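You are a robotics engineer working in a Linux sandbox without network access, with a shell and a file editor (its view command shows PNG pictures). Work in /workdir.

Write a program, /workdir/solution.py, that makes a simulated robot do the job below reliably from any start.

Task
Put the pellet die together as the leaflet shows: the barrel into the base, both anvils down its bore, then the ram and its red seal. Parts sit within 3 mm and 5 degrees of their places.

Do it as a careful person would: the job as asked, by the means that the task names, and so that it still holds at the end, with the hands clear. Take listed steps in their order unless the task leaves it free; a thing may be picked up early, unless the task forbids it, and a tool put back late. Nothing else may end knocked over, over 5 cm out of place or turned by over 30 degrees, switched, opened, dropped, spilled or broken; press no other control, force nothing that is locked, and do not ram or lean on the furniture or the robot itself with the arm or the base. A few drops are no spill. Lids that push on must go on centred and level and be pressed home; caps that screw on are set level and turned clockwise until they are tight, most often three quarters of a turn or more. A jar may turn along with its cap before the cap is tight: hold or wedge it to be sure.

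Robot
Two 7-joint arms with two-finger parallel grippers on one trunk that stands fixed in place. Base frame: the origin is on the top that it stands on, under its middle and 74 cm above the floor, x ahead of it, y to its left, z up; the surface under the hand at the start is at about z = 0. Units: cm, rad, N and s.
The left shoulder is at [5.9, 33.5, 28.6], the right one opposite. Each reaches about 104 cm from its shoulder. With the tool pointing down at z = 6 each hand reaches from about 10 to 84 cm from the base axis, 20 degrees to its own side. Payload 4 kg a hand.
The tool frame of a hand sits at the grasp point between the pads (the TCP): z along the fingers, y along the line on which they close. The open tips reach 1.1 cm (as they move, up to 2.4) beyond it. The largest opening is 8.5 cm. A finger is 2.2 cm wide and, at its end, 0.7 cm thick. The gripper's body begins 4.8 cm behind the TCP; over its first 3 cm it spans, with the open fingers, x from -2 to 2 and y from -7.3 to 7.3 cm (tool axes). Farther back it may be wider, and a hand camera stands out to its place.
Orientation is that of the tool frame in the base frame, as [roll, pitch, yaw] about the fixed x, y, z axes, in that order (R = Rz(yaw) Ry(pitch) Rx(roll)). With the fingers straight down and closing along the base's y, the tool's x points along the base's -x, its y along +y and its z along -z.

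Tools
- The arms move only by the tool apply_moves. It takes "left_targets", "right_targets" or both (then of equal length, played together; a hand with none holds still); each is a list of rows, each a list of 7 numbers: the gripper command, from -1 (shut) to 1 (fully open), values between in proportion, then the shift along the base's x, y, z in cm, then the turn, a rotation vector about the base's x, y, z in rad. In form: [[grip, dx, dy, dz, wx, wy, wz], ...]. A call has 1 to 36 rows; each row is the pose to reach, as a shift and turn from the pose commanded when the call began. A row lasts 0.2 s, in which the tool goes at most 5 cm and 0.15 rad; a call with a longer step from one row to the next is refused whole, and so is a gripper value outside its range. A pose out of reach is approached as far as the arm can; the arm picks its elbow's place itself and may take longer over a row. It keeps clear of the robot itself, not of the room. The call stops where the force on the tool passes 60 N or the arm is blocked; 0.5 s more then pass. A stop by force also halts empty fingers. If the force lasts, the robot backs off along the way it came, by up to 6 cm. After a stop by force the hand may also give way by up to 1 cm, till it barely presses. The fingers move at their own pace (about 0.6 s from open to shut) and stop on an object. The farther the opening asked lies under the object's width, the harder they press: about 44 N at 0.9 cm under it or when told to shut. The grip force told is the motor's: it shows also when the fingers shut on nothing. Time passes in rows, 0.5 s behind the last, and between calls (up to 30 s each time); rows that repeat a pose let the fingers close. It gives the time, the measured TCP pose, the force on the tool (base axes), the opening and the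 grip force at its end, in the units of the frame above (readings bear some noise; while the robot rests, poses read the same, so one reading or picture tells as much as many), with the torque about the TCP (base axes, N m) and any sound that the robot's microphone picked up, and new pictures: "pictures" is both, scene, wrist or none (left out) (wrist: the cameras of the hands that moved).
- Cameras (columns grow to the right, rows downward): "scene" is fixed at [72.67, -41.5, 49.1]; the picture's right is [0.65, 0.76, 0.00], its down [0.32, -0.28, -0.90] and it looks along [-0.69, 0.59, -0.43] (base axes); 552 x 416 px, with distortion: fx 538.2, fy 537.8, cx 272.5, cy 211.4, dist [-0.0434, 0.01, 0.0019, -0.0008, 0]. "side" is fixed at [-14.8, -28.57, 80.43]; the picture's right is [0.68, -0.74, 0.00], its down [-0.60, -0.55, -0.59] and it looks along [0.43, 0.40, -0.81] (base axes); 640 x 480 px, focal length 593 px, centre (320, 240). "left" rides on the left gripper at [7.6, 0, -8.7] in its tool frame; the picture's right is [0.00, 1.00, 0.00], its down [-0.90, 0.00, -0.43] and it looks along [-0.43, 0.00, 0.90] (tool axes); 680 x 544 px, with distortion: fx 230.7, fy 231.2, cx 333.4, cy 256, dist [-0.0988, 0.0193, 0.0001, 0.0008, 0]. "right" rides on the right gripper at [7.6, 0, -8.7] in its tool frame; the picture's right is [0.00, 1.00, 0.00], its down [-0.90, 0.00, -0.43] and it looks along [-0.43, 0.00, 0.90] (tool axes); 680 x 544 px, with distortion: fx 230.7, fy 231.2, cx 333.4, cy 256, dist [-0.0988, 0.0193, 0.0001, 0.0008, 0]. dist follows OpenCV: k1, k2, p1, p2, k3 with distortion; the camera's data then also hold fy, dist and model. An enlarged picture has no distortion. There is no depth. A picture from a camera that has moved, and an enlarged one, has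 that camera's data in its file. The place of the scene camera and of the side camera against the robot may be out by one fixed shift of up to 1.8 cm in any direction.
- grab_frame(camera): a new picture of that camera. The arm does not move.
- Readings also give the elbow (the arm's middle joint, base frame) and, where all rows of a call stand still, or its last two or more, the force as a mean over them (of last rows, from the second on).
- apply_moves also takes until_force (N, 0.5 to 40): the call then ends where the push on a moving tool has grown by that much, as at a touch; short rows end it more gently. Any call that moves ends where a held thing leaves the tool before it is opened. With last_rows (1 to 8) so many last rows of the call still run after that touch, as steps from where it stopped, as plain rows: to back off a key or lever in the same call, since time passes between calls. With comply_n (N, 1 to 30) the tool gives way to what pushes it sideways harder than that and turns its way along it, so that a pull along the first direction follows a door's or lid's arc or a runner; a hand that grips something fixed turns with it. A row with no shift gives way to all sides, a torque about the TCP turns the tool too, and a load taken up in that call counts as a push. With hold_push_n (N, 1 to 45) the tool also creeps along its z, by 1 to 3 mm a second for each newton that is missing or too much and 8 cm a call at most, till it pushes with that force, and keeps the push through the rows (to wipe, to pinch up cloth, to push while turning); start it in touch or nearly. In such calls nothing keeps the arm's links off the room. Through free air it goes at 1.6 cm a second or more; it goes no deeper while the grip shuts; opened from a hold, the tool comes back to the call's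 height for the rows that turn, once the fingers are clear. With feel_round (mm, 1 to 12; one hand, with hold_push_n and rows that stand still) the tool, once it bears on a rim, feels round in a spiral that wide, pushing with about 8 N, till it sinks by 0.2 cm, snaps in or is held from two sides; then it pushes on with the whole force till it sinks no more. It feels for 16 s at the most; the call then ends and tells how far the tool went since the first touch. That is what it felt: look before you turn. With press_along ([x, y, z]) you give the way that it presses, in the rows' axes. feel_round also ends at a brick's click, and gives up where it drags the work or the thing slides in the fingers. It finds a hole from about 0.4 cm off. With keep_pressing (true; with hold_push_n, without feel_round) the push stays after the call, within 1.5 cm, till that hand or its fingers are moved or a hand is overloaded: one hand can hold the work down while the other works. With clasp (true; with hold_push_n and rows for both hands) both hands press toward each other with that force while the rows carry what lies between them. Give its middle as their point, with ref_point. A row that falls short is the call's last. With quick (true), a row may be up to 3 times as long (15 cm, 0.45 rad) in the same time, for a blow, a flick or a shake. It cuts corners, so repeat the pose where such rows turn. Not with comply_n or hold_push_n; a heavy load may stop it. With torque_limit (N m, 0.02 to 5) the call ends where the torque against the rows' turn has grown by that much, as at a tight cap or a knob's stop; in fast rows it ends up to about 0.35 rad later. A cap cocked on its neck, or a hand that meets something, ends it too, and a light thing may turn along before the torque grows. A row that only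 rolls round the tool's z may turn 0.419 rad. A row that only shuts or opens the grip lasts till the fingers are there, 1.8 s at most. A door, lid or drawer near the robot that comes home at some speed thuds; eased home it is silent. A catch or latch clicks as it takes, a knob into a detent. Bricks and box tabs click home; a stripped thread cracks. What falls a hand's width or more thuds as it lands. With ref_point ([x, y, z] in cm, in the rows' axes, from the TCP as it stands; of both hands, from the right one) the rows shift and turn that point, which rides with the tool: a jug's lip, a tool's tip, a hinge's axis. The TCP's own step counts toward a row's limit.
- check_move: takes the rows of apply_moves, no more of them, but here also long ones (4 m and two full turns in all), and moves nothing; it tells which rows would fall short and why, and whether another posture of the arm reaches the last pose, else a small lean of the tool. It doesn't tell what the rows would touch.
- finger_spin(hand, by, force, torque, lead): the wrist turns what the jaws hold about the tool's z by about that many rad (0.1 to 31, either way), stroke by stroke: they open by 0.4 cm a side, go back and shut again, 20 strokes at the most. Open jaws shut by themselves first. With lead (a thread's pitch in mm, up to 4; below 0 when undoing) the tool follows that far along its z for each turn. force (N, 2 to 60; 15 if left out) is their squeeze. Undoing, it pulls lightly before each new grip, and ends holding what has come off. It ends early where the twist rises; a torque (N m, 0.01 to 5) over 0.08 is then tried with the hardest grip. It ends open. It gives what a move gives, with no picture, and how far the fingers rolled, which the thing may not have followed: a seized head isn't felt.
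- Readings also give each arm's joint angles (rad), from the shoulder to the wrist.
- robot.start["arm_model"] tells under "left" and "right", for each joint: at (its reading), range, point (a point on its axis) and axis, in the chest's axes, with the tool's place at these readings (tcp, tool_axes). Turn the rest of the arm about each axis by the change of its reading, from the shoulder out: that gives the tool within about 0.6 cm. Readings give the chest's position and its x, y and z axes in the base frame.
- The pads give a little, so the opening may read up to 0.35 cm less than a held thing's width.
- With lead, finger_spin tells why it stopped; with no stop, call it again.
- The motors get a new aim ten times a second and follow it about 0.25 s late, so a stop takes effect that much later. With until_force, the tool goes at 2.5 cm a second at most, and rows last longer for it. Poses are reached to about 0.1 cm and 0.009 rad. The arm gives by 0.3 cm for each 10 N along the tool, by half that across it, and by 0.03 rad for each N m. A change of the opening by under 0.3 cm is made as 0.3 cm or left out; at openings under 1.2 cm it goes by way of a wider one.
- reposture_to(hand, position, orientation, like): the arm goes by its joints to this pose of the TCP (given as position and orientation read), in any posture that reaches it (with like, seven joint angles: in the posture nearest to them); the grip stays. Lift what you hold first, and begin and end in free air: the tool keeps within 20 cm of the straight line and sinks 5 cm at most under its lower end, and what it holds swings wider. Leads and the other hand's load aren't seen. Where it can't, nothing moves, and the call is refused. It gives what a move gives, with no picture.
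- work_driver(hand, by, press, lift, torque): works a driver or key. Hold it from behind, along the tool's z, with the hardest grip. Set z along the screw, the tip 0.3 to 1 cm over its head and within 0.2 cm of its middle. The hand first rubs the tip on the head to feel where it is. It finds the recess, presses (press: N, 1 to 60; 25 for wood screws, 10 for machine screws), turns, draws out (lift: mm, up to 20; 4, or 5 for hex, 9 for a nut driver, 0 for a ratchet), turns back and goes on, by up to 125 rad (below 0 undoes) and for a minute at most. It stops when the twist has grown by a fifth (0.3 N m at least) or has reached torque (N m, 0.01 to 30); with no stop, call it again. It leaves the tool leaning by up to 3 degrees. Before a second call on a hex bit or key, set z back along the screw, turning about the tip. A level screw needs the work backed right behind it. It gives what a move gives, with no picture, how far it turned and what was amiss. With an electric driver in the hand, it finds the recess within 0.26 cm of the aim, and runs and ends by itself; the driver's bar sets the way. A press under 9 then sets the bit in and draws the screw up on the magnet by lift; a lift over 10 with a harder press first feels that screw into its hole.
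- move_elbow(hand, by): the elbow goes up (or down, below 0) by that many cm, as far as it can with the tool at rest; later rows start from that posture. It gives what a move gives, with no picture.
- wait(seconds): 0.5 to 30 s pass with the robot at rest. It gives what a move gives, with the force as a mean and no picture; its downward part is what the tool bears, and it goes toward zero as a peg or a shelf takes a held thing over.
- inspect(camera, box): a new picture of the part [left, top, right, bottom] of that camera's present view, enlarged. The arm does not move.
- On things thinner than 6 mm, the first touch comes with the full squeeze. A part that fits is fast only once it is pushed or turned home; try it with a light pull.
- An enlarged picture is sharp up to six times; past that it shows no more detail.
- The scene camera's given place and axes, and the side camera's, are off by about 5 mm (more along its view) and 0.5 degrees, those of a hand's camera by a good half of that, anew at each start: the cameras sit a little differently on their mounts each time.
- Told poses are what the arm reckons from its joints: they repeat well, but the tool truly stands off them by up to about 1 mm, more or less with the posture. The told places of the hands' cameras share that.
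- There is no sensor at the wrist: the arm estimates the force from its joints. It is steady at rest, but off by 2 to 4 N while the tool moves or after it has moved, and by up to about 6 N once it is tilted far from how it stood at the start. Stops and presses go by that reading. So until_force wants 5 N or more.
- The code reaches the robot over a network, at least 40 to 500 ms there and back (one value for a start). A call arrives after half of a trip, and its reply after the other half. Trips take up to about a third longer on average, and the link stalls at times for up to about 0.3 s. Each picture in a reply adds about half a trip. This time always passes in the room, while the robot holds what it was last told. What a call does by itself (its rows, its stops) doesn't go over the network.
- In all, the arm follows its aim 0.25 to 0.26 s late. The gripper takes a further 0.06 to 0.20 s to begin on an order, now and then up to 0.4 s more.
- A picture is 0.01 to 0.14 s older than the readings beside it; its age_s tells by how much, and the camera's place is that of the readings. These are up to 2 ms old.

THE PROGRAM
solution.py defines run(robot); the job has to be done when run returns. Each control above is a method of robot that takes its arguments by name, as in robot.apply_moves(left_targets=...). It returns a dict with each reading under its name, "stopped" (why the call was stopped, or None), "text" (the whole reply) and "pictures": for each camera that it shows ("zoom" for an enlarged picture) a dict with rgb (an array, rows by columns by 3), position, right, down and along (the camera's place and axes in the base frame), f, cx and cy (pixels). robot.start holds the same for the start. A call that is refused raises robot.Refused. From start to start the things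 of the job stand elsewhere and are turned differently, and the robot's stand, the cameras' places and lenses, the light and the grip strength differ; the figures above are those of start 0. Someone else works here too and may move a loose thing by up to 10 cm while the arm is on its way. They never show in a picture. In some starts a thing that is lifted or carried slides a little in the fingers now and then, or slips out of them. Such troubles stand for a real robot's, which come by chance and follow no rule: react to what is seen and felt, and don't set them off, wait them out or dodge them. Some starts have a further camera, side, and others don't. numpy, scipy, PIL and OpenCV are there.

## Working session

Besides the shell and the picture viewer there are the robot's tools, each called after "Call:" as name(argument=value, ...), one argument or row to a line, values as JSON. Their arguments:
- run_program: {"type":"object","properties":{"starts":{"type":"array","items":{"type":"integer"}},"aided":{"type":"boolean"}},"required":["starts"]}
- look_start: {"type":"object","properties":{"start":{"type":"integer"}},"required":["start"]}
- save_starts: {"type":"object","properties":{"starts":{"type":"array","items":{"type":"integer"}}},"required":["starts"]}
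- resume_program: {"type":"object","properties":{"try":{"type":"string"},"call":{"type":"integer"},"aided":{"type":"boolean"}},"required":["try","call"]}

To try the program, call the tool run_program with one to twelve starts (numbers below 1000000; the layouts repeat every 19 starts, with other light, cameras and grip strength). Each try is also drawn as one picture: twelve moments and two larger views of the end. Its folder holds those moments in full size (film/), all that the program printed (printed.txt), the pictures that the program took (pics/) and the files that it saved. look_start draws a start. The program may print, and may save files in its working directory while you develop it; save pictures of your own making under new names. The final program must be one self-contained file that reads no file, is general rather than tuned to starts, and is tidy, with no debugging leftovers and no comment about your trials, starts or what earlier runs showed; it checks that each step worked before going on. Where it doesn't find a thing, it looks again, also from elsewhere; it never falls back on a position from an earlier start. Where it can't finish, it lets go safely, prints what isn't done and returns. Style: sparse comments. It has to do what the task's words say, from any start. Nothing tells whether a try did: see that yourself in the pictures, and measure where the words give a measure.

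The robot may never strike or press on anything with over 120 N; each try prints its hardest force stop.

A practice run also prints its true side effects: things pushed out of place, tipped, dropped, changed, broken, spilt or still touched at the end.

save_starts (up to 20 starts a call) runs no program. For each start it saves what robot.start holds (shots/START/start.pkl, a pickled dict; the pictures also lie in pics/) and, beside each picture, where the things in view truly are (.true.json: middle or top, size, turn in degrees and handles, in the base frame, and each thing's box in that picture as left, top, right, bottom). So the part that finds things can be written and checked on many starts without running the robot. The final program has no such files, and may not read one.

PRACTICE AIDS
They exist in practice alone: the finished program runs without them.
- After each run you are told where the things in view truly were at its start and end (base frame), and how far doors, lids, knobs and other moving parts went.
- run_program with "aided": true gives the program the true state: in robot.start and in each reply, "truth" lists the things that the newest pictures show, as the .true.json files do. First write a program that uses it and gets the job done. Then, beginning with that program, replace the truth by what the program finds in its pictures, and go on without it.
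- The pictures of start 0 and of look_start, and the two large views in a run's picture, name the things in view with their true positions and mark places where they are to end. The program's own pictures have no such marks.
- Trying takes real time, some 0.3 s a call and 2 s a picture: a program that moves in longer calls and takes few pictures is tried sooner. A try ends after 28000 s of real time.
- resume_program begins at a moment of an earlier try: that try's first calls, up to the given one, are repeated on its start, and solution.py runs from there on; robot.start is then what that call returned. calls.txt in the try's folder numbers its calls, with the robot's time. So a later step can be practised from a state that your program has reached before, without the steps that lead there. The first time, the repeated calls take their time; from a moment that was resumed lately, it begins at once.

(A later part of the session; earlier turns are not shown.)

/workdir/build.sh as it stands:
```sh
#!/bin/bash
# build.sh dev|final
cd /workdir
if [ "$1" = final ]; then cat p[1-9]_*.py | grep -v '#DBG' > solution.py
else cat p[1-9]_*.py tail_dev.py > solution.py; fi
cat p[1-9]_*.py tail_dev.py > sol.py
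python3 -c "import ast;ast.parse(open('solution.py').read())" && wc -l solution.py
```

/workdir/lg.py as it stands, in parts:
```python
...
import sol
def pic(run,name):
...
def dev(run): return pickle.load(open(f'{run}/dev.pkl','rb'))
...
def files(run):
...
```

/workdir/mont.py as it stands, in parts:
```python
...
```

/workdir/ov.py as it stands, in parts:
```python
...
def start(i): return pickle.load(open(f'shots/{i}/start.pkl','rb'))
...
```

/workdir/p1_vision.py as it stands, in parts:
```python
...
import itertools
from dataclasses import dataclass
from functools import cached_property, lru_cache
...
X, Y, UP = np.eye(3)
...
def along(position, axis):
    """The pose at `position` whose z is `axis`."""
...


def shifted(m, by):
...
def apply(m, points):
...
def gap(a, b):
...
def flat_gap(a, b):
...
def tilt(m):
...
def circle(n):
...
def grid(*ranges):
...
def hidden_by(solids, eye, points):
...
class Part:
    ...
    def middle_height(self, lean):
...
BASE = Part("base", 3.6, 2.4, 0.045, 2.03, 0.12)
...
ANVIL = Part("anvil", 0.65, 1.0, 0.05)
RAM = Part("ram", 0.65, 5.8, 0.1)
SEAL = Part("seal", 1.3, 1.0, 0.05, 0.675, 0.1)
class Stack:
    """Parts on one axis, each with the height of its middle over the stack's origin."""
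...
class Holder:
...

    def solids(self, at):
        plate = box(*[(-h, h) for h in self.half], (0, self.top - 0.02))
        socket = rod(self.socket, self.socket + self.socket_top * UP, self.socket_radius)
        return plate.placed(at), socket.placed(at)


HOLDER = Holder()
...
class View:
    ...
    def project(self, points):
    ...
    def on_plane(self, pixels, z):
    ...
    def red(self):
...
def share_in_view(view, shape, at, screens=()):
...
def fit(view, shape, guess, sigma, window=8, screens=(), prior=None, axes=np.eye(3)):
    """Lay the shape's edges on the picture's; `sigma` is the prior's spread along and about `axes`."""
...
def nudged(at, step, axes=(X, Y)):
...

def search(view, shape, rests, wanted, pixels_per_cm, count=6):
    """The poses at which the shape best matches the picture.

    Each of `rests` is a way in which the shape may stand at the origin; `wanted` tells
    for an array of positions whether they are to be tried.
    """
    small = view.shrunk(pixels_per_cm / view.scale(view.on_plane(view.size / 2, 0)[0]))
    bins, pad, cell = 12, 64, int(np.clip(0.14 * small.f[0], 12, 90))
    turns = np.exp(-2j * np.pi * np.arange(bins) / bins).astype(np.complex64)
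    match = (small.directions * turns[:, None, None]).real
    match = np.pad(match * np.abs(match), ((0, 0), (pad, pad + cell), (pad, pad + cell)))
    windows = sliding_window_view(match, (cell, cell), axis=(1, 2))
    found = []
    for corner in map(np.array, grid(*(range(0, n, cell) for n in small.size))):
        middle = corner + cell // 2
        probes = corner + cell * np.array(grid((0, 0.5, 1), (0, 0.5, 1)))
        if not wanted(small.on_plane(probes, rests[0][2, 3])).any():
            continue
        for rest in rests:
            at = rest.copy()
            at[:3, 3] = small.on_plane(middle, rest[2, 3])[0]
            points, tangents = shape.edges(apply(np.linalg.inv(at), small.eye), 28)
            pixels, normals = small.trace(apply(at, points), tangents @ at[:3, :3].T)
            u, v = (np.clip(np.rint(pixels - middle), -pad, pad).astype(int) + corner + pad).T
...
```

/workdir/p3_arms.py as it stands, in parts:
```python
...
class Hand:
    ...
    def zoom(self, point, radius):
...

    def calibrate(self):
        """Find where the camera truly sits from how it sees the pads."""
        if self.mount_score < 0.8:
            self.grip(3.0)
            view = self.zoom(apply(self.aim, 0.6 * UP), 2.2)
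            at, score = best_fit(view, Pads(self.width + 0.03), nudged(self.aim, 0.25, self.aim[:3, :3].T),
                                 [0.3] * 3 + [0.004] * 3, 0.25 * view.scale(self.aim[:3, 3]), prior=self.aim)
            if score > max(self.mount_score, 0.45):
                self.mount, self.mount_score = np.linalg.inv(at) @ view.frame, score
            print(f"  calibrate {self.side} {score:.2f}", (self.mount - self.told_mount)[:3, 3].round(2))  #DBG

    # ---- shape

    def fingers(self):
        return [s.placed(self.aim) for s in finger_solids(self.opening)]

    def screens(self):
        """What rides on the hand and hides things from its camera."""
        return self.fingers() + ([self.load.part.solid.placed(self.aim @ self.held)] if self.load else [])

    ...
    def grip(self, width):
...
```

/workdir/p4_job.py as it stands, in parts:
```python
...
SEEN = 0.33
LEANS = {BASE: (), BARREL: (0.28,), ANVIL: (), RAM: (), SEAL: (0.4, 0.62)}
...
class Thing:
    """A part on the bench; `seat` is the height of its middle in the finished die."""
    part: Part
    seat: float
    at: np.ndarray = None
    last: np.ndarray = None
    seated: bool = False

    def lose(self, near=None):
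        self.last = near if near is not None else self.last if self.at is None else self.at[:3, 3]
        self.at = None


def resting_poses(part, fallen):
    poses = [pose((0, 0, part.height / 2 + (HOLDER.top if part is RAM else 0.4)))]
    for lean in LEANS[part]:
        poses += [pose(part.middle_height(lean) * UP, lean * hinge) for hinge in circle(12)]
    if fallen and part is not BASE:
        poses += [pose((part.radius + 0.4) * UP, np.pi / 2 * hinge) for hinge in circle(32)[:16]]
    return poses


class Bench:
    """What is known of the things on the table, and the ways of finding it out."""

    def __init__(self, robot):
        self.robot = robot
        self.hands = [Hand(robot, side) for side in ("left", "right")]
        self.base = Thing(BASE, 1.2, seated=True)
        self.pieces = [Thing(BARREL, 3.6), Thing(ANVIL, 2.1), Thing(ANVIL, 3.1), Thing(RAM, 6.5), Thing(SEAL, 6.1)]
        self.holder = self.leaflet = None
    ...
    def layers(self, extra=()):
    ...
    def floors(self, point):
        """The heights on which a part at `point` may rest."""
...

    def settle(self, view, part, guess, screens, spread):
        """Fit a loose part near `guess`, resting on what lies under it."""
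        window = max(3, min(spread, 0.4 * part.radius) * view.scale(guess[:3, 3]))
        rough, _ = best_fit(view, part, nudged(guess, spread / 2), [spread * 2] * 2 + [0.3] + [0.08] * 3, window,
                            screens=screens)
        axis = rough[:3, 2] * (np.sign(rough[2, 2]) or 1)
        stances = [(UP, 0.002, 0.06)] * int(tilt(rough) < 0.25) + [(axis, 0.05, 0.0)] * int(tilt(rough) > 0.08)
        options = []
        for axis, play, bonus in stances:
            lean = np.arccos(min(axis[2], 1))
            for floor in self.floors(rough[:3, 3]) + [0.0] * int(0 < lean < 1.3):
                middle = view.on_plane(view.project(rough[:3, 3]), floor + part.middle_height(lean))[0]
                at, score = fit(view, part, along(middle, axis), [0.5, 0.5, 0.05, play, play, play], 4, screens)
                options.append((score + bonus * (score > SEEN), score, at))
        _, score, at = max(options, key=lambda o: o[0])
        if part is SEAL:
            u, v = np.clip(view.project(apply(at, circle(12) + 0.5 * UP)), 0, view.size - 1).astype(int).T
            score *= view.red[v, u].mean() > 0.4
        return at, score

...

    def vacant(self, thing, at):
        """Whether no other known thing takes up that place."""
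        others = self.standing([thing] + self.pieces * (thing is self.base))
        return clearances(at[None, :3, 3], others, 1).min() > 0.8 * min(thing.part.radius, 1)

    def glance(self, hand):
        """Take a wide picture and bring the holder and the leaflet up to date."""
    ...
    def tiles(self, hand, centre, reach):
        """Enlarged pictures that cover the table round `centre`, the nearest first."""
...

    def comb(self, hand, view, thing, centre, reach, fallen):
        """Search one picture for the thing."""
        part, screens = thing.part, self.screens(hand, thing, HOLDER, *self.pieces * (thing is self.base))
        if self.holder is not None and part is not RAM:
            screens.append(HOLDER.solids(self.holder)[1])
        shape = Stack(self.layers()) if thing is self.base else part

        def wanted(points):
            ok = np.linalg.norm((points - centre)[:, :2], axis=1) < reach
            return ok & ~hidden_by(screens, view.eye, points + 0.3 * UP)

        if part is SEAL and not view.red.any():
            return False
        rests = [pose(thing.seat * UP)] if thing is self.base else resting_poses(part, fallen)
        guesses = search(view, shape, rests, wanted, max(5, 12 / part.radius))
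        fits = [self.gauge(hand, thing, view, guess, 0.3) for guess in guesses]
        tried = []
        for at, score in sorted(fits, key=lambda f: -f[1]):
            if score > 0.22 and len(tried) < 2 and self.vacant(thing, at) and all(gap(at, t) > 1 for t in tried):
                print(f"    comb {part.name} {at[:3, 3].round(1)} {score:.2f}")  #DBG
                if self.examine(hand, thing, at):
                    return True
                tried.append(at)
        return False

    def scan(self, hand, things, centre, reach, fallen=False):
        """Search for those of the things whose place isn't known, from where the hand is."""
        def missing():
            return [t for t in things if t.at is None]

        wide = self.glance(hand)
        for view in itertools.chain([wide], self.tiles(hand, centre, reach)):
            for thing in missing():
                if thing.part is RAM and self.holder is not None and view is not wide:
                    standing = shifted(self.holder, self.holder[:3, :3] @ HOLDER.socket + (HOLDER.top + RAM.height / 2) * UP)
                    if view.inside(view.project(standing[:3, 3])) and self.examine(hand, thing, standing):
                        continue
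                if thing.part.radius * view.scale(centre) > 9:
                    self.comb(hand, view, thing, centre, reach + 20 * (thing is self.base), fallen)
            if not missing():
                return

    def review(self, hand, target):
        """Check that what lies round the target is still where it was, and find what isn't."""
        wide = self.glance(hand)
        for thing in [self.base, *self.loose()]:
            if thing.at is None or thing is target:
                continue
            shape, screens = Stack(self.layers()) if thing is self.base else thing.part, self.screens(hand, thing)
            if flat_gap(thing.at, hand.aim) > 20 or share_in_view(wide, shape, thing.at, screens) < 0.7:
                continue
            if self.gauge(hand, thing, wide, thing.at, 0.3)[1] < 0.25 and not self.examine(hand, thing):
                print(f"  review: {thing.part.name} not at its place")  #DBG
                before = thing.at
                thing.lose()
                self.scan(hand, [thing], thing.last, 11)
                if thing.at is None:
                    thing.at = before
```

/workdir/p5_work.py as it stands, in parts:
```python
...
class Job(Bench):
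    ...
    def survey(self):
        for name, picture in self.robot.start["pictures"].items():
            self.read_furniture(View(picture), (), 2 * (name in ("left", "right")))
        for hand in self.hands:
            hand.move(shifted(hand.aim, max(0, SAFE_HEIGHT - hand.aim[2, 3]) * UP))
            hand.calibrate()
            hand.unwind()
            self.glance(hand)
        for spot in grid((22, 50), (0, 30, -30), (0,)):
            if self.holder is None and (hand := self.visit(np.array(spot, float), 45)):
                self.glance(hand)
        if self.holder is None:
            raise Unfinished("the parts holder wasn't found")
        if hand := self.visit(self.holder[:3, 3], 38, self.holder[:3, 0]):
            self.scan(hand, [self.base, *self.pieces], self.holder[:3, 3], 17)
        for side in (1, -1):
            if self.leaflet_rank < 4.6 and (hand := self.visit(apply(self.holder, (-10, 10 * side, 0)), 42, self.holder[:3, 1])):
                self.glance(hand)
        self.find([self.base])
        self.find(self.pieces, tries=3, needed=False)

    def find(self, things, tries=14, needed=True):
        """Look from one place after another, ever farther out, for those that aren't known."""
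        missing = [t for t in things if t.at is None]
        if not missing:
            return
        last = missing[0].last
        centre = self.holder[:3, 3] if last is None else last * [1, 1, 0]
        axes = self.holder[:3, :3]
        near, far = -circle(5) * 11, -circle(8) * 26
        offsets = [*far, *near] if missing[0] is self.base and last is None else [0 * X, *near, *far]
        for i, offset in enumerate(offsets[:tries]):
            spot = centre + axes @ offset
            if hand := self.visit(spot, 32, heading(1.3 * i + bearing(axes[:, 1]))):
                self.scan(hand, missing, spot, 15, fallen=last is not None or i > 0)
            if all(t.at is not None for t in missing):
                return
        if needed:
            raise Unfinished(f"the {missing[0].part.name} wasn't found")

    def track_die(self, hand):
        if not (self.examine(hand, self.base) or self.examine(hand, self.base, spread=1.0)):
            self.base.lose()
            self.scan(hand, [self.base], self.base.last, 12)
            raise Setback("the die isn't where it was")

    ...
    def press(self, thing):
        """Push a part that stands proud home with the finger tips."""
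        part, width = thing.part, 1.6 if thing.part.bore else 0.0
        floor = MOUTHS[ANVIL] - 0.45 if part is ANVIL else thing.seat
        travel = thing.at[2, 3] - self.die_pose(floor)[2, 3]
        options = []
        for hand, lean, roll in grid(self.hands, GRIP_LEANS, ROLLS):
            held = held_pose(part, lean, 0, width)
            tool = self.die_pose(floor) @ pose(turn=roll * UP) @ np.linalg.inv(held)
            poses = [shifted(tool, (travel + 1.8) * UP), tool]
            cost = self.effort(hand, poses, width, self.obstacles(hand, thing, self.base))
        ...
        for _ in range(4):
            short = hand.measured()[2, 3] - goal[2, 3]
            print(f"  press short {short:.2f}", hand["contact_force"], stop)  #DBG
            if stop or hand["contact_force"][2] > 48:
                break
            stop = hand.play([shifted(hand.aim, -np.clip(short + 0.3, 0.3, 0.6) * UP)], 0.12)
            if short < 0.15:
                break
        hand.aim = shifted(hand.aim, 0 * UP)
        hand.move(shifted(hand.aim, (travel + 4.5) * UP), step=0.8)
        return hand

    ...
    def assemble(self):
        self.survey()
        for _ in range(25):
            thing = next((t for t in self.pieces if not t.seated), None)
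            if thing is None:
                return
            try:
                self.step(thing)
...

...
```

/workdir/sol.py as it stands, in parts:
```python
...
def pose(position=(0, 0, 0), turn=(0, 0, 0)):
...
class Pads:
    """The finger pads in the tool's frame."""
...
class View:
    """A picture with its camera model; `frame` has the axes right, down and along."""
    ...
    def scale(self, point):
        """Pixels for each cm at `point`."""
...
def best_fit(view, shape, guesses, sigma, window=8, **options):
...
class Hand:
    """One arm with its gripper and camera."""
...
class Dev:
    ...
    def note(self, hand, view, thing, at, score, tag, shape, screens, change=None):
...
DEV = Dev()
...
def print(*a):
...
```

View /workdir/v/a.jpg

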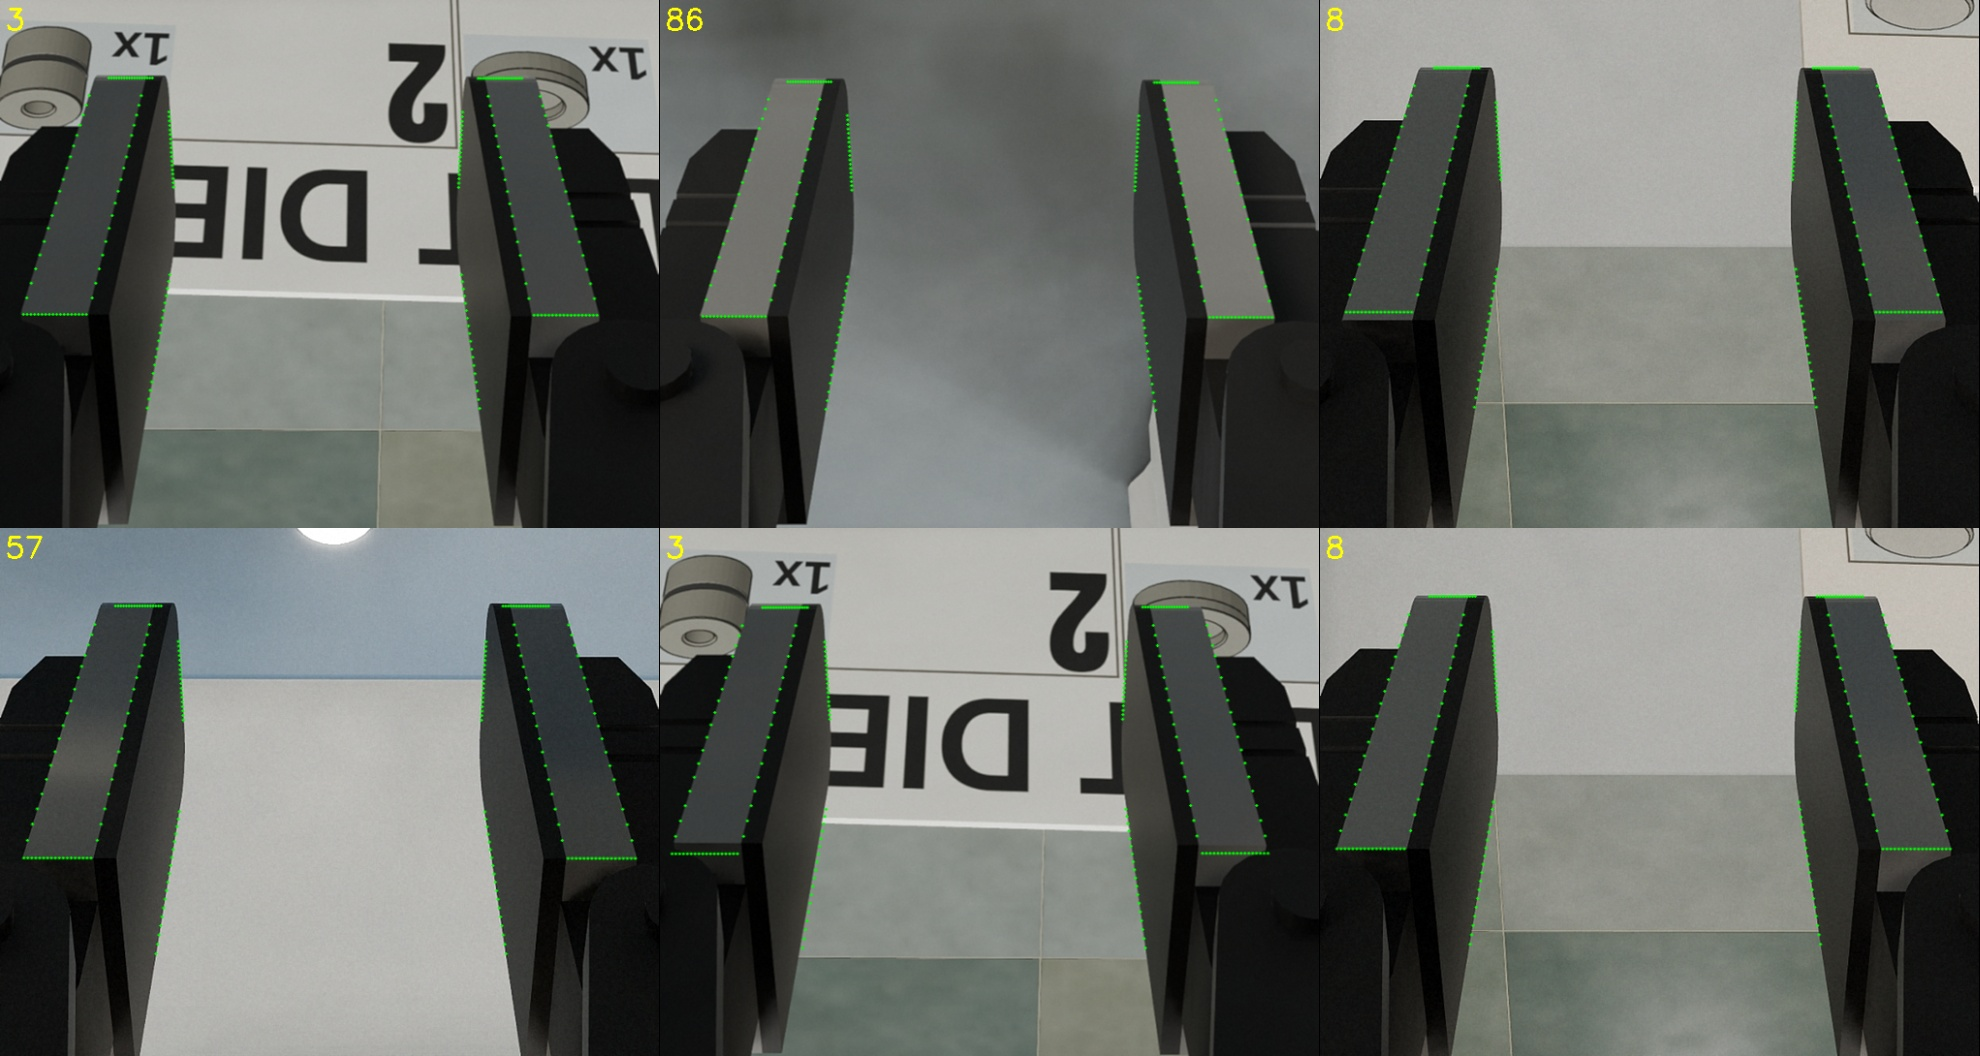

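```bash
cd /workdir; cat > t9.py <<'E'
from sol import *
import lg,mont,ov
ims=[]
for run,lst in (('runs/011_start0',((3,'left'),(86,'left'),(8,'right'),(30,'right'),(57,'right'))),('runs/010_start0',((3,'left'),(8,'right')))):
  D=lg.dev(run); F=lg.files(run)
  class R: start=ov.start(0); Refused=Exception
  for n,side in lst:
    h=Hand(R,side); p=lg.pic(run,F[n]); v=View(p,h.told_mount)
    res=[]
    for w in np.arange(2.88,3.17,.02):
        at,sc=best_fit(v,Pads(w),[pose(d*h.told_mount[:3,2]+e*h.told_mount[:3,0]) for d in (-.4,0,.4) for e in (-.15,.15)],[.5]*3+[.004]*3,0.2*v.scale(np.zeros(3)),prior=np.eye(4))
        res.append((round(sc,2),round(float(w),2),tuple((np.linalg.inv(at)@v.frame-v.frame)[:3,3].round(2).tolist()),at))
    res.sort(key=lambda r:-r[0]); print(n,side,D['log'][n-2][3][side+'_opening'],[r[:3] for r in res][:4]); at=res[0][3]
E
python3 t9.py; python3 - <<'E'
import lg
D=lg.dev('runs/011_start0')
print([(round((kw[s+'_targets'][-1][0]+1)*4.25,2),r[s+'_opening']) for n,name,kw,r in D['log'] if name=='apply_moves' for s in ('left','right') if s+'_targets' in kw][:70])
E
```

```text
 3 left 2.96 [(0.85, 3.0, (0.29, 0.17, -0.4)), (0.82, 2.98, (0.24, 0.17, -0.36)), (0.77, 3.02, (0.33, 0.17, -0.45)), (0.71, 2.96, (0.2, 0.17, -0.3))]
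 86 left 2.96 [(0.9, 2.98, (0.26, 0.17, -0.36)), (0.84, 2.96, (0.21, 0.17, -0.32)), (0.82, 3.0, (0.3, 0.17, -0.41)), (0.72, 3.02, (0.34, 0.17, -0.46))]
 8 right 2.96 [(0.86, 2.96, (-0.15, 0.04, 0.17)), (0.83, 2.98, (-0.1, 0.04, 0.13)), (0.8, 2.94, (-0.19, 0.05, 0.21)), (0.8, 3.0, (-0.08, 0.04, 0.03))]
 30 right 2.96 [(0.9, 2.96, (-0.14, 0.04, 0.18)), (0.85, 2.94, (-0.19, 0.05, 0.22)), (0.83, 2.98, (-0.1, 0.04, 0.13)), (0.75, 3.0, (-0.08, 0.05, 0.08))]
 57 right 3.0 [(0.91, 3.0, (-0.14, 0.04, 0.18)), (0.86, 2.98, (-0.19, 0.05, 0.21)), (0.81, 3.02, (-0.1, 0.04, 0.13)), (0.75, 2.96, (-0.23, 0.05, 0.24))]
 3 left 3.08 [(0.84, 3.1, (0.29, 0.17, -0.4)), (0.82, 3.08, (0.25, 0.17, -0.36)), (0.76, 3.12, (0.33, 0.17, -0.46)), (0.72, 3.06, (0.21, 0.17, -0.31))]
 8 right 3.04 [(0.86, 3.04, (-0.14, 0.04, 0.16)), (0.83, 3.02, (-0.18, 0.05, 0.2)), (0.8, 3.06, (-0.09, 0.04, 0.12)), (0.73, 3.0, (-0.22, 0.05, 0.23))]
[(8.5, 8.52), (3.0, 2.96), (3.0, 2.96), (8.5, 8.52), (3.0, 2.96), (3.0, 2.96), (3.0, 2.96), (3.0, 2.96), (3.0, 2.96), (3.0, 2.96), (3.0, 2.96), (5.6, 5.68), (5.6, 5.68), (5.6, 5.68), (3.0, 2.96), (5.6, 5.68), (5.6, 5.68), (5.6, 5.68), (0.0, 3.96), (0.0, 3.96), (0.0, 3.96), (0.0, 3.96), (0.0, 3.96), (0.0, 3.96), (0.0, 3.96), (5.6, 5.6), (5.6, 5.6), (3.0, 3.0), (3.0, 3.0), (3.0, 3.0), (3.0, 3.0), (3.0, 3.0), (0.0, 1.27), (0.0, 1.27), (0.0, 1.27), (0.0, 1.27), (0.0, 1.27), (0.0, 1.27), (0.0, 1.27), (3.0, 3.04), (3.0, 3.04), (3.0, 3.04), (3.0, 3.04), (3.0, 3.04), (3.0, 3.04), (3.0, 2.96), (3.0, 2.96), (3.0, 2.96), (3.0, 2.96), (3.0, 2.96), (3.0, 2.96), (3.0, 2.96), (3.0, 2.96), (3.0, 2.96), (3.0, 2.96), (3.0, 2.96), (3.0, 2.96), (3.0, 2.96), (3.0, 2.96), (3.0, 2.96), (3.0, 2.96), (3.0, 2.96), (3.0, 2.96), (3.0, 2.96), (3.0, 2.96), (3.0, 2.96), (3.0, 2.96), (3.0, 2.96), (3.0, 2.96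), (3.0, 2.96)]
```

```bash
cd /workdir
python3 - <<'E'
s=open('p3_arms.py').read()
old=s[s.index("    def calibrate(self):"):s.index("    # ---- shape")]
new='''    def calibrate(self):
        """Find where the camera truly sits from how it sees the pads."""
        self.grip(3.0)
        view = View(self.zoom(apply(self.aim, 0.6 * UP), 2.3).picture, self.told_mount)
        options = dict(sigma=[0.5] * 3 + [0.004] * 3, prior=np.eye(4))
        guesses = [pose(self.told_mount[:3, :3] @ d) for d in grid((-0.22, 0, 0.22), (-0.22, 0, 0.22), (-0.45, 0, 0.45))]
        rough, _ = best_fit(view, Pads(self["opening"]), guesses, window=18, **options)
        at, score = max((fit(view, Pads(self["opening"] + d), rough, window=6, **options) for d in (-0.01, 0.01, 0.03)),
                        key=lambda r: r[1])
        if score > max(self.mount_score, 0.45):
            self.mount, self.mount_score = np.linalg.inv(at) @ self.told_mount, score
        print(f"  calibrate {self.side} {score:.2f}", (self.mount - self.told_mount)[:3, 3].round(2))  #DBG

'''
s=s.replace(old,new)
open('p3_arms.py','w').write(s)

s=open('p1_vision.py').read()
s=s.replace("from dataclasses import dataclass","from dataclasses import dataclass, field")
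s=s.replace('''    def solids(self, at):''','''    def on_label(self, at, points):
        local = apply(np.linalg.inv(at), points)
        return (np.abs(local[:, 0]) < 4.8) & (np.abs(local[:, 1] + 5.3) < 1)

    def solids(self, at):''')
open('p1_vision.py','w').write(s)

s=open('p4_job.py').read()
s=s.replace('''    seated: bool = False

''','''    seated: bool = False
    decoys: list = field(default_factory=list)

''')
old=s[s.index("def resting_poses("):s.index("class Bench:")]
new='''def resting_poses(part, fallen):
    if fallen:
        return [pose((part.radius + 0.4) * UP, np.pi / 2 * hinge) for hinge in circle(32)[:16]]
    upright = pose((0, 0, part.height / 2 + {BASE: 0, RAM: HOLDER.top}.get(part, 0.4)))
    return [upright] + [pose(part.middle_height(lean) * UP, lean * hinge) for lean, hinge in grid(LEANS[part], circle(12))]


'''
s=s.replace(old,new)
old=s[s.index("    def settle("):s.index("    def vacant(")]
new='''    def shape(self, thing):
        """The base is measured together with all that is seated in it."""
        return Stack(self.layers()) if thing is self.base else thing.part

    def settle(self, view, part, guess, screens):
        """Fit a loose part near `guess`, resting on what lies under it."""
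        window = max(3, 0.2 * view.scale(guess[:3, 3]))
        rough, _ = best_fit(view, part, nudged(guess, 0.15), [0.6, 0.6, 0.3] + [0.08] * 3, window, screens=screens)
        axis = rough[:3, 2] * (np.sign(rough[2, 2]) or 1)
        stances = [(UP, 0.002, 0.06)] * int(tilt(rough) < 0.25) + [(axis, 0.05, 0.0)] * int(tilt(rough) > 0.08)
        options = []
        for axis, play, bonus in stances:
            lean = np.arccos(min(axis[2], 1))
            for floor in set(self.floors(rough[:3, 3]) + [0.0] * int(0 < lean < 1.3)):
                middle = view.on_plane(view.project(rough[:3, 3]), floor + part.middle_height(lean))[0]
                at, score = fit(view, part, along(middle, axis), [0.5, 0.5, 0.05, play, play, play], 4, screens)
                options.append((score + bonus * (score > SEEN), score, at))
        _, score, at = max(options, key=lambda o: o[0])
        if part is SEAL:
            u, v = np.clip(view.project(apply(at, circle(12))), 0, view.size - 1).astype(int).T
            score *= view.red[v, u].mean() > 0.4
        return at, score

    def gauge(self, hand, thing, view, guess):
        """The thing's pose near `guess`, and how well it matches."""
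        screens = self.screens(hand, thing)
        if thing is not self.base:
            return self.settle(view, thing.part, guess, screens)
        return best_fit(view, self.shape(thing), nudged(pose((*guess[:2, 3], thing.seat)), 0.15),
                        [1, 1, 0.08, 0.002, 0.002, 0.002], max(3, 0.3 * view.scale(guess[:3, 3])), screens=screens)

    def examine(self, hand, thing, guess=None):
        """Measure the thing in an enlarged picture; tells whether it is there."""
        guess = thing.at if guess is None else guess
        middle = guess[:3, 3] + (thing is self.base) * 0.6 * self.layers()[-1][1] * UP
        view = hand.zoom(middle, thing.part.extent + 0.8)
        fits = [self.gauge(hand, thing, view, guess)]
        if fits[0][1] < 0.45:
            def near(points):
                return np.linalg.norm(points - guess[:3, 3], axis=1) < 2

            rest = shifted(guess, -guess[:3, 3] * [1, 1, 0])
            fits += [self.gauge(hand, thing, view, g) for g in search(view, self.shape(thing), [rest], near, thing.part, 3)]
        at, score = max(fits, key=lambda f: f[1])
        DEV.note(hand, view, thing, at, score, "examine", self.shape(thing), self.screens(hand, thing))  #DBG
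        if score > SEEN and self.vacant(thing, at):
            thing.at = at
            return True
        return False

'''
s=s.replace(old,new)
old=s[s.index("    def comb("):s.index("    def review(")]
new='''    def comb(self, hand, view, thing, centre, reach, fallen):
        """Search one picture for the thing."""
        part, screens = thing.part, self.screens(hand, thing, HOLDER, *self.pieces * (thing is self.base))
        if self.holder is not None and part is not RAM:
            screens.append(HOLDER.solids(self.holder)[1])

        def wanted(points):
            ok = (np.linalg.norm((points - centre)[:, :2], axis=1) < reach) & ~hidden_by(screens, view.eye, points + 0.3 * UP)
            doubts = sum((np.linalg.norm(points - decoy, axis=1) < 1.2 for decoy in thing.decoys), 0)
            if fallen:
                return ok & (doubts < 1) & ~(HOLDER.on_label(self.holder, points) & (part is ANVIL))
            return ok & (doubts < 2)

        if part is SEAL and not view.red.any():
            return False
        guesses = search(view, self.shape(thing), resting_poses(part, fallen), wanted, part, 6)
        fits = [self.gauge(hand, thing, view, guess) for guess in guesses]
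        tried = []
        for at, score in sorted(fits, key=lambda f: -f[1]):
            if score > 0.25 and len(tried) < 2 and self.vacant(thing, at) and all(gap(at, t) > 1 for t in tried):
                print(f"    comb {part.name} {at[:3, 3].round(1)} {score:.2f} fallen {fallen}")  #DBG
                if self.examine(hand, thing, at):
                    return True
                tried.append(at)
        return False

    def scan(self, hand, things, centre, reach, fallen=False):
        """Search from where the hand is for the things whose places aren't known: standing, then lying."""
        views = itertools.tee(itertools.chain([self.glance(hand)], self.tiles(hand, centre, reach)))
        socket = pose(apply(self.holder, HOLDER.socket + (HOLDER.top + RAM.height / 2) * UP))
        for thing in things:
            if thing.part is RAM and thing.at is None and flat_gap(socket, pose(centre)) < reach:
                self.examine(hand, thing, socket)
        for lying in (False, True)[:1 + fallen]:
            for view in views[lying]:
                for thing in things:
                    is_base = thing is self.base
                    if thing.at is None and thing.part.radius * view.scale(centre) > 9 and not (lying and is_base):
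                        self.comb(hand, view, thing, centre, reach + 20 * is_base, lying)
                if all(t.at is not None for t in things):
                    return

'''
s=s.replace(old,new)
s=s.replace('''            shape, screens = Stack(self.layers()) if thing is self.base else thing.part, self.screens(hand, thing)
            if flat_gap(thing.at, hand.aim) > 20 or share_in_view(wide, shape, thing.at, screens) < 0.7:
                continue
            if self.gauge(hand, thing, wide, thing.at, 0.3)[1] < 0.25 and not self.examine(hand, thing):''','''            shown = share_in_view(wide, self.shape(thing), thing.at, self.screens(hand, thing))
            if flat_gap(thing.at, hand.aim) > 20 or shown < 0.7:
                continue
            if self.gauge(hand, thing, wide, thing.at)[1] < 0.25 and not self.examine(hand, thing):''')
open('p4_job.py','w').write(s)

s=open('p1_vision.py').read()
s=s.replace('''def search(view, shape, rests, wanted, pixels_per_cm, count=6):
    """The poses at which the shape best matches the picture.

    Each of `rests` is a way in which the shape may stand at the origin; `wanted` tells
    for an array of positions whether they are to be tried.
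    """
''','''def search(view, shape, rests, wanted, part, count):
    """The poses at which the shape, of about the part's size, best matches the picture.

    Each of `rests` is a way in which the shape may stand at the origin; `wanted` tells
    for an array of positions whether they are to be tried.
    """
    pixels_per_cm = max(5, 12 / part.radius)
''')
s=s.replace("probes = corner + cell * np.array(grid((0, 0.5, 1), (0, 0.5, 1)))","probes = corner + cell * np.array(grid(*[np.linspace(0, 1, 4)] * 2))")
open('p1_vision.py','w').write(s)

s=open('p5_work.py').read()
s=s.replace('''        if not (self.examine(hand, self.base) or self.examine(hand, self.base, spread=1.0)):''','''        if not self.examine(hand, self.base):''')
s=s.replace('''        hand.calibrate()
        hand.grip(hold.open)
        self.review(hand, thing)
        for short, spread in ((1.0, 0.5), (0.0, 0.2)):
            before = thing.at
            if not (self.examine(hand, thing, spread=spread) or self.examine(hand, thing, spread=1.0)):
                thing.lose()
''','''        if hand.mount_score < 0.7:
            hand.calibrate()
            hand.grip(hold.open)
        self.review(hand, thing)
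        for short in (1.0, 0.0):
            before = thing.at
            if not self.examine(hand, thing):
                thing.decoys.append(before[:3, 3])
                thing.lose()
''')
s=s.replace('''            spot = centre + axes @ offset
''','''            spot = centre + axes @ offset
            if i == len(near) + 1:
                missing[0].decoys.clear()
''')
s=s.replace("part, width = thing.part, 1.6 if thing.part.bore else 0.0","part, width = thing.part, 1.7 if thing.part.bore else 0.0")
s=s.replace("        hand.aim = shifted(hand.aim, 0 * UP)\n","")
s=s.replace("for _ in range(25):","for _ in range(14):")
open('p5_work.py','w').write(s)
E
./build.sh dev
```

```text
1645 solution.py
```

Call:
run_program(
  starts=[0],
  aided=true,
)

```text
start 0: the program ran to its end; ended at 494 s after 263 calls; force stops 0; side effects: none; picture: runs/012_start0/film.png
truly, at the start (base frame, cm): die base middle [15.8, 12.7, 1.2], turned 96.0 degrees; die barrel middle [22.7, 0.6, 2.4], turned -104.0 degrees; die anvil middle [22.4, -7.3, 1.3], turned -128.0 degrees; die anvil middle [13.2, -20.5, 0.5], turned 96.0 degrees; die ram middle [22.5, -16.6, 3.7], turned -90.0 degrees; ram seal middle [16.5, -1.2, 1.2], turned -69.0 degrees; pellet die leaflet middle [45.7, 10.4, 13.3], turned -92.0 degrees; die parts holder middle [20.0, -10.6, 1.2], turned -90.0 degrees; lens wipe box middle [64.0, -36.0, 3.5], turned -97.0 degrees
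truly, at the end (base frame, cm): die base middle [15.8, 12.7, 1.2], turned 96.0 degrees; die barrel middle [16.8, 12.8, 3.6], turned -88.0 degrees; die anvil middle [16.8, 12.8, 2.1], turned -103.0 degrees; die anvil middle [16.8, 12.8, 3.1], turned 21.0 degrees; die ram middle [16.8, 12.8, 6.5], turned -75.0 degrees; ram seal middle [16.8, 12.8, 6.1], turned -91.0 degrees
0.18 -0.06] t0
143  215s    [44] held seal l 0.53 [16.92 12.62 11.42] tilt 0.7 103px/cm slid [-0.02  0.   -0.02] 0.1  ERR [ 0.02 -0.08 -0.08] t1
145  219s   lower: None [-0.6 -0.7  0.4]
146  219s    [45] held seal l 0.57 [16.81 12.69  9.69] tilt 0.7 103px/cm slid [-0.05 -0.01  0.02] 0.2  ERR [ 0.01 -0.01 -0.11] t1
146  219s   short 0.05 of entry 0.26
149  223s    [46] examine base l 0.65 [16.83 12.65  1.19] tilt 0.0 53px/cm  ERR [ 0.04 -0.15 -0.01] t0
150  223s    [47] on_axis seal l 0.81 [16.81 12.63  9.72] tilt 0.7 73px/cm  ERR [ 0.01 -0.07 -0.08] t0
155  230s    [48] examine base l 0.59 [16.82 12.66  1.2 ] tilt 0.0 51px/cm  ERR [ 0.03 -0.15  0.  ] t0
158  242s   press short 0.66 [ 0.3 -0.3 28.3] None
159  243s   press short 0.25 [ 0.2 -0.7 33.9] None
160  245s   press short -0.06 [ 0.7  3.8 42.9] None
162  248s   STOPPED stopped in row 5 (left hand): the held thing left the tool; the commanded pose is now the measured one
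162  248s Trying the seal again: the left arm stopped short: stopped in row 5 (left hand): the held thing left the tool; the commanded pose is now the measured one.
163  248s   pick seal with left cost 0.6 tilt 0.16 lean 0.15 twist -0.4 at [16.8 12.6  9.7]
168  256s    holder (20.0,-10.7,-90) 0.00 leaflet (45.7,10.3,-92) 6.0
169  256s    [49] examine seal l 0.13 [16.46 12.63  6.1 ] tilt 0.0 66px/cm  ERR [-0.34 -0.17  0.  ] t0
169  256s Trying the seal again: it isn't where it was.
173  262s    holder (20.0,-10.7,-90) 0.00 leaflet (45.7,10.3,-92) 6.0
180  283s    holder (20.2,-10.6,-90) 0.83 leaflet (45.7,10.3,-92) 6.0
189  308s    holder (20.2,-10.6,-90) 0.00 leaflet (45.7,10.3,-92) 6.0
195  325s    holder (20.2,-10.6,-90) 0.00 leaflet (45.7,10.3,-92) 6.0
200  343s    holder (20.2,-10.6,-90) 0.70 leaflet (45.7,10.3,-92) 6.0
205  361s    holder (20.2,-10.6,-90) 0.00 leaflet (45.7,10.3,-92) 6.0
212  382s    holder (20.0,-10.3,-90) 0.66 leaflet (45.7,10.3,-92) 6.0
221  404s    holder (20.0,-10.3,-90) 0.00 leaflet (45.7,10.3,-92) 6.0
229  418s    holder (20.0,-10.3,-90) 0.05 leaflet (45.7,10.3,-92) 6.0
237  435s    holder (20.1,-10.5,-91) 0.73 leaflet (45.7,10.3,-92) 6.0
244  445s    holder (20.1,-10.7,-90) 0.75 leaflet (45.7,10.3,-92) 6.0
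249  454s    holder (20.0,-10.6,-90) 0.77 leaflet (45.7,10.3,-92) 6.0
254  467s    holder (20.0,-10.4,90) 0.63 leaflet (45.7,10.3,-92) 6.0
259  479s    holder (20.1,-10.6,90) 0.53 leaflet (45.7,10.3,-92) 6.0
261  479s Stopped, as the seal wasn't found. Not in place: seal.
263  494s real 770 s, cpu 150 s
```

```bash
cd /workdir; sed -n 1,112p runs/012_start0/printed.txt | grep -v holder | cut -c1-170; python3 mont.py v/a.jpg 5 380 $(ls runs/012_start0/dbg/0*.jpg | sed -n 30,49p)
```

```text
  3    3s   calibrate left 0.84 [ 0.26  0.17 -0.38]
  8   10s   calibrate right 0.86 [-0.12  0.04  0.15]
 18   27s    [1] examine ram r 0.77 [ 22.3  -16.58   3.7 ] tilt 0.0 40px/cm  ERR [-0.2   0.02  0.  ] t0
 18   27s     comb base [16.6 12.8  1.2] 0.60 fallen False
 19   27s    [2] examine base r 0.67 [16.58 12.8   1.18] tilt 0.0 36px/cm  ERR [-0.22 -0.   -0.02] t0
 19   27s     comb barrel [22.6  1.8  2.5] 0.50 fallen False
 20   27s    [3] examine barrel r 0.29 [22.59  1.63  2.5 ] tilt 17.4 38px/cm  ERR [-0.11  1.03  0.1 ] t13
 21   27s     comb barrel [22.5  0.6  2.4] 0.77 fallen False
 22   27s    [4] examine barrel r 0.78 [22.53  0.63  2.38] tilt 12.4 38px/cm  ERR [-0.17  0.03 -0.02] t13
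 22   27s     comb anvil [22.2 -7.3  1.3] 0.73 fallen False
 23   27s    [5] examine anvil r 0.50 [22.2  -7.28  1.3 ] tilt 0.0 38px/cm  ERR [-0.2   0.02  0.  ] t0
 23   27s     comb anvil [ 13.  -20.5   0.5] 0.59 fallen False
 24   27s    [6] examine anvil r 0.46 [ 12.96 -20.53   0.5 ] tilt 0.0 37px/cm  ERR [-0.24 -0.03 -0.  ] t0
 24   27s     comb seal [16.3 -1.2  1.2] 0.77 fallen False
 25   27s    [7] examine seal r 0.74 [16.32 -1.22  1.19] tilt 37.5 38px/cm  ERR [-0.18 -0.02 -0.01] t37
 26   27s   pick barrel with right cost 0.1 tilt 0.22 lean 0.00 twist 2.0 at [22.5  0.6  2.4]
 31   49s    [8] examine barrel r 0.87 [22.67  0.64  2.37] tilt 12.6 74px/cm  ERR [-0.03  0.04 -0.03] t13
 33   53s    [9] examine barrel r 0.83 [22.67  0.63  2.38] tilt 12.6 75px/cm  ERR [-0.03  0.03 -0.02] t13
 37   58s    [10] held barrel r 0.78 [22.67  0.61  5.38] tilt 12.5 81px/cm slid [ 0.03 -0.   -0.04] 0.3  ERR [-0.03  0.01 -0.02] t13
 42   64s    [11] examine base r 0.67 [16.71 12.78  1.19] tilt 0.0 58px/cm  ERR [-0.08 -0.03 -0.01] t0
 43   64s    [12] held barrel r 0.73 [16.59 12.81  5.96] tilt 0.7 81px/cm slid [-0.    0.   -0.01] 0.0  ERR [-0.01  0.01 -0.04] t0
 45   70s   lower: stopped in row 14 (right hand): the force on the tool changed by as much as was asked; the commanded pose now lies on the row's line, as far along as t
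 46   70s    [13] held barrel r 0.70 [16.75 12.74  3.62] tilt 0.0 82px/cm slid [0.01 0.   0.01] 0.2  ERR [-0.05 -0.06  0.02] t0
 46   70s   short 0.03 of entry 0.80
 49   74s    [14] examine base r 0.67 [16.7  12.77  1.18] tilt 0.0 58px/cm  ERR [-0.1  -0.04 -0.02] t0
 50   74s    [15] on_axis barrel r 0.81 [16.7  12.73  3.6 ] tilt 0.4 74px/cm  ERR [-0.1  -0.07  0.  ] t0
 50   74s The barrel is in place.
 51   74s   pick anvil with right cost 1.5 tilt 0.00 lean 0.00 twist 2.1 at [22.2 -7.3  1.3]
 56   83s    [16] examine anvil r 0.64 [22.33 -7.3   1.3 ] tilt 0.0 77px/cm  ERR [-0.07 -0.    0.  ] t0
 58   87s    [17] examine anvil r 0.71 [22.37 -7.3   1.31] tilt 0.0 97px/cm  ERR [-0.03  0.    0.01] t0
 62   92s    [18] held anvil r 0.59 [22.31 -7.35  4.36] tilt 0.6 103px/cm slid [ 0.05  0.   -0.05] 0.4  ERR [-0.09 -0.05  0.06] t0
 67   98s    [19] examine base r 0.63 [16.73 12.74  1.2 ] tilt 0.0 54px/cm  ERR [-0.06 -0.07  0.  ] t0
 68   98s    [20] held anvil r 0.60 [16.76 12.86  7.66] tilt 0.2 103px/cm slid [-0.   -0.   -0.01] 0.3  ERR [-0.04 -0.04  0.06] t0
 70  103s   lower: None [1.1 0.2 1.1]
 71  103s    [21] held anvil r 0.58 [16.73 12.74  5.58] tilt 0.1 103px/cm slid [-0. -0.  0.] 0.2  ERR [-0.07  0.04 -0.02] t0
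 71  103s   short -0.01 of entry 0.51
 74  107s    [22] examine base r 0.63 [16.71 12.72  1.17] tilt 0.0 55px/cm  ERR [-0.08 -0.09 -0.03] t0
 75  107s    [23] on_axis anvil r 0.25 [16.7  12.71  5.47] tilt 0.1 73px/cm  ERR [-0.1  -0.09  3.37] t0
 75  107s The anvil is in place.
 80  122s   pick anvil with left cost 2.8 tilt 0.15 lean 0.15 twist 2.2 at [ 13.  -20.5   0.5]
 84  133s    [24] examine anvil l 0.71 [ 13.36 -20.51   0.5 ] tilt 0.0 77px/cm  ERR [ 0.16 -0.01 -0.  ] t0
 86  136s    [25] examine anvil l 0.77 [ 13.34 -20.5    0.51] tilt 0.0 96px/cm  ERR [ 0.14 -0.    0.01] t0
 90  141s    [26] held anvil l 0.56 [ 13.4  -20.54   3.62] tilt 0.8 102px/cm slid [0.   0.   0.02] 0.1  ERR [ 0.2  -0.04  0.02] t0
 95  149s    [27] examine base l 0.66 [16.89 12.67  1.18] tilt 0.0 55px/cm  ERR [ 0.1  -0.13 -0.02] t0
 96  149s    [28] held anvil l 0.57 [16.66 12.66  7.63] tilt 0.4 102px/cm slid [ 0. -0. -0.] 0.3  ERR [ 0.16 -0.14  0.03] t1
 98  154s   lower: None [0.3 0.4 1.6]
 99  154s    [29] held anvil l 0.47 [16.86 12.73  5.54] tilt 1.5 101px/cm slid [-0.12 -0.   -0.11] 1.7  ERR [ 0.06 -0.07 -0.06] t1
 99  154s   short -0.09 of entry 0.45
102  159s    [30] examine base l 0.64 [16.9  12.66  1.19] tilt 0.0 55px/cm  ERR [ 0.11 -0.15 -0.01] t0
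103  159s    [31] on_axis anvil l 0.29 [16.9  12.66  5.4 ] tilt 0.0 72px/cm  ERR [ 0.1  -0.14  2.3 ] t0
103  159s The anvil is in place.
104  159s   pick ram with left cost 0.5 tilt 0.15 lean 0.15 twist 0.4 at [ 22.3 -16.6   3.7]
108  166s    [32] examine ram l 0.67 [ 22.58 -16.66   3.7 ] tilt 0.0 72px/cm  ERR [ 0.08 -0.06  0.  ] t0
110  170s    [33] examine ram l 0.66 [ 22.55 -16.67   3.7 ] tilt 0.0 72px/cm  ERR [ 0.05 -0.07 -0.  ] t0
114  175s    [34] held ram l 0.69 [ 22.54 -16.67   7.74] tilt 0.4 78px/cm slid [-0.04  0.    0.02] 0.2  ERR [ 0.04 -0.07  0.04] t0
118  180s    [35] examine base l 0.64 [16.89 12.66  1.2 ] tilt 0.0 55px/cm  ERR [ 0.1  -0.14 -0.  ] t0
119  180s    [36] held ram l 0.63 [16.95 12.67 10.03] tilt 0.2 78px/cm slid [ 0. -0.  0.] 0.0  ERR [ 0.15 -0.03  0.03] t0
121  188s   lower: stopped in row 24 (left hand): the force on the tool changed by as much as was asked; the commanded pose now lies on the row's line, as far along as th
122  188s    [37] held ram l 0.59 [16.91 12.65  6.49] tilt 0.2 78px/cm slid [0.01 0.   0.01] 0.1  ERR [ 0.11 -0.05 -0.01] t0
122  188s   short -0.00 of entry 2.00
125  192s    [38] examine base l 0.65 [16.93 12.66  1.2 ] tilt 0.0 55px/cm  ERR [ 0.14 -0.14 -0.  ] t0
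126  192s    [39] on_axis ram l 0.75 [16.93 12.66  6.47] tilt 0.1 62px/cm  ERR [ 0.13 -0.04 -0.03] t0
126  192s The ram is in place.
127  192s   pick seal with left cost 4.1 tilt 0.25 lean 0.45 twist -0.3 at [16.3 -1.2  1.2]
132  200s    [40] examine seal l 0.76 [16.56 -1.28  1.19] tilt 37.0 77px/cm  ERR [ 0.06 -0.08 -0.01] t37
134  204s    [41] examine seal l 0.71 [16.58 -1.28  1.2 ] tilt 37.0 97px/cm  ERR [ 0.08 -0.08 -0.  ] t37
138  209s    [42] held seal l 0.51 [16.65 -1.25  4.14] tilt 36.5 104px/cm slid [-0.02  0.01 -0.01] 0.4  ERR [ 0.05 -0.05 -0.06] t36
142  215s    [43] examine base l 0.65 [16.82 12.62  1.14] tilt 0.1 51px/cm  ERR [ 0.02 -0.18 -0.06] t0
143  215s    [44] held seal l 0.53 [16.92 12.62 11.42] tilt 0.7 103px/cm slid [-0.02  0.   -0.02] 0.1  ERR [ 0.02 -0.08 -0.08] t1
145  219s   lower: None [-0.6 -0.7  0.4]
146  219s    [45] held seal l 0.57 [16.81 12.69  9.69] tilt 0.7 103px/cm slid [-0.05 -0.01  0.02] 0.2  ERR [ 0.01 -0.01 -0.11] t1
146  219s   short 0.05 of entry 0.26
149  223s    [46] examine base l 0.65 [16.83 12.65  1.19] tilt 0.0 53px/cm  ERR [ 0.04 -0.15 -0.01] t0
150  223s    [47] on_axis seal l 0.81 [16.81 12.63  9.72] tilt 0.7 73px/cm  ERR [ 0.01 -0.07 -0.08] t0
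155  230s    [48] examine base l 0.59 [16.82 12.66  1.2 ] tilt 0.0 51px/cm  ERR [ 0.03 -0.15  0.  ] t0
158  242s   press short 0.66 [ 0.3 -0.3 28.3] None
159  243s   press short 0.25 [ 0.2 -0.7 33.9] None
160  245s   press short -0.06 [ 0.7  3.8 42.9] None
162  248s   STOPPED stopped in row 5 (left hand): the held thing left the tool; the commanded pose is now the measured one
162  248s Trying the seal again: the left arm stopped short: stopped in row 5 (left hand): the held thing left the tool; the commanded pose is now the measured one.
163  248s   pick seal with left cost 0.6 tilt 0.16 lean 0.15 twist -0.4 at [16.8 12.6  9.7]
169  256s    [49] examine seal l 0.13 [16.46 12.63  6.1 ] tilt 0.0 66px/cm  ERR [-0.34 -0.17  0.  ] t0
169  256s Trying the seal again: it isn't where it was.
261  479s Stopped, as the seal wasn't found. Not in place: seal.
263  494s real 770 s, cpu 150 s
```

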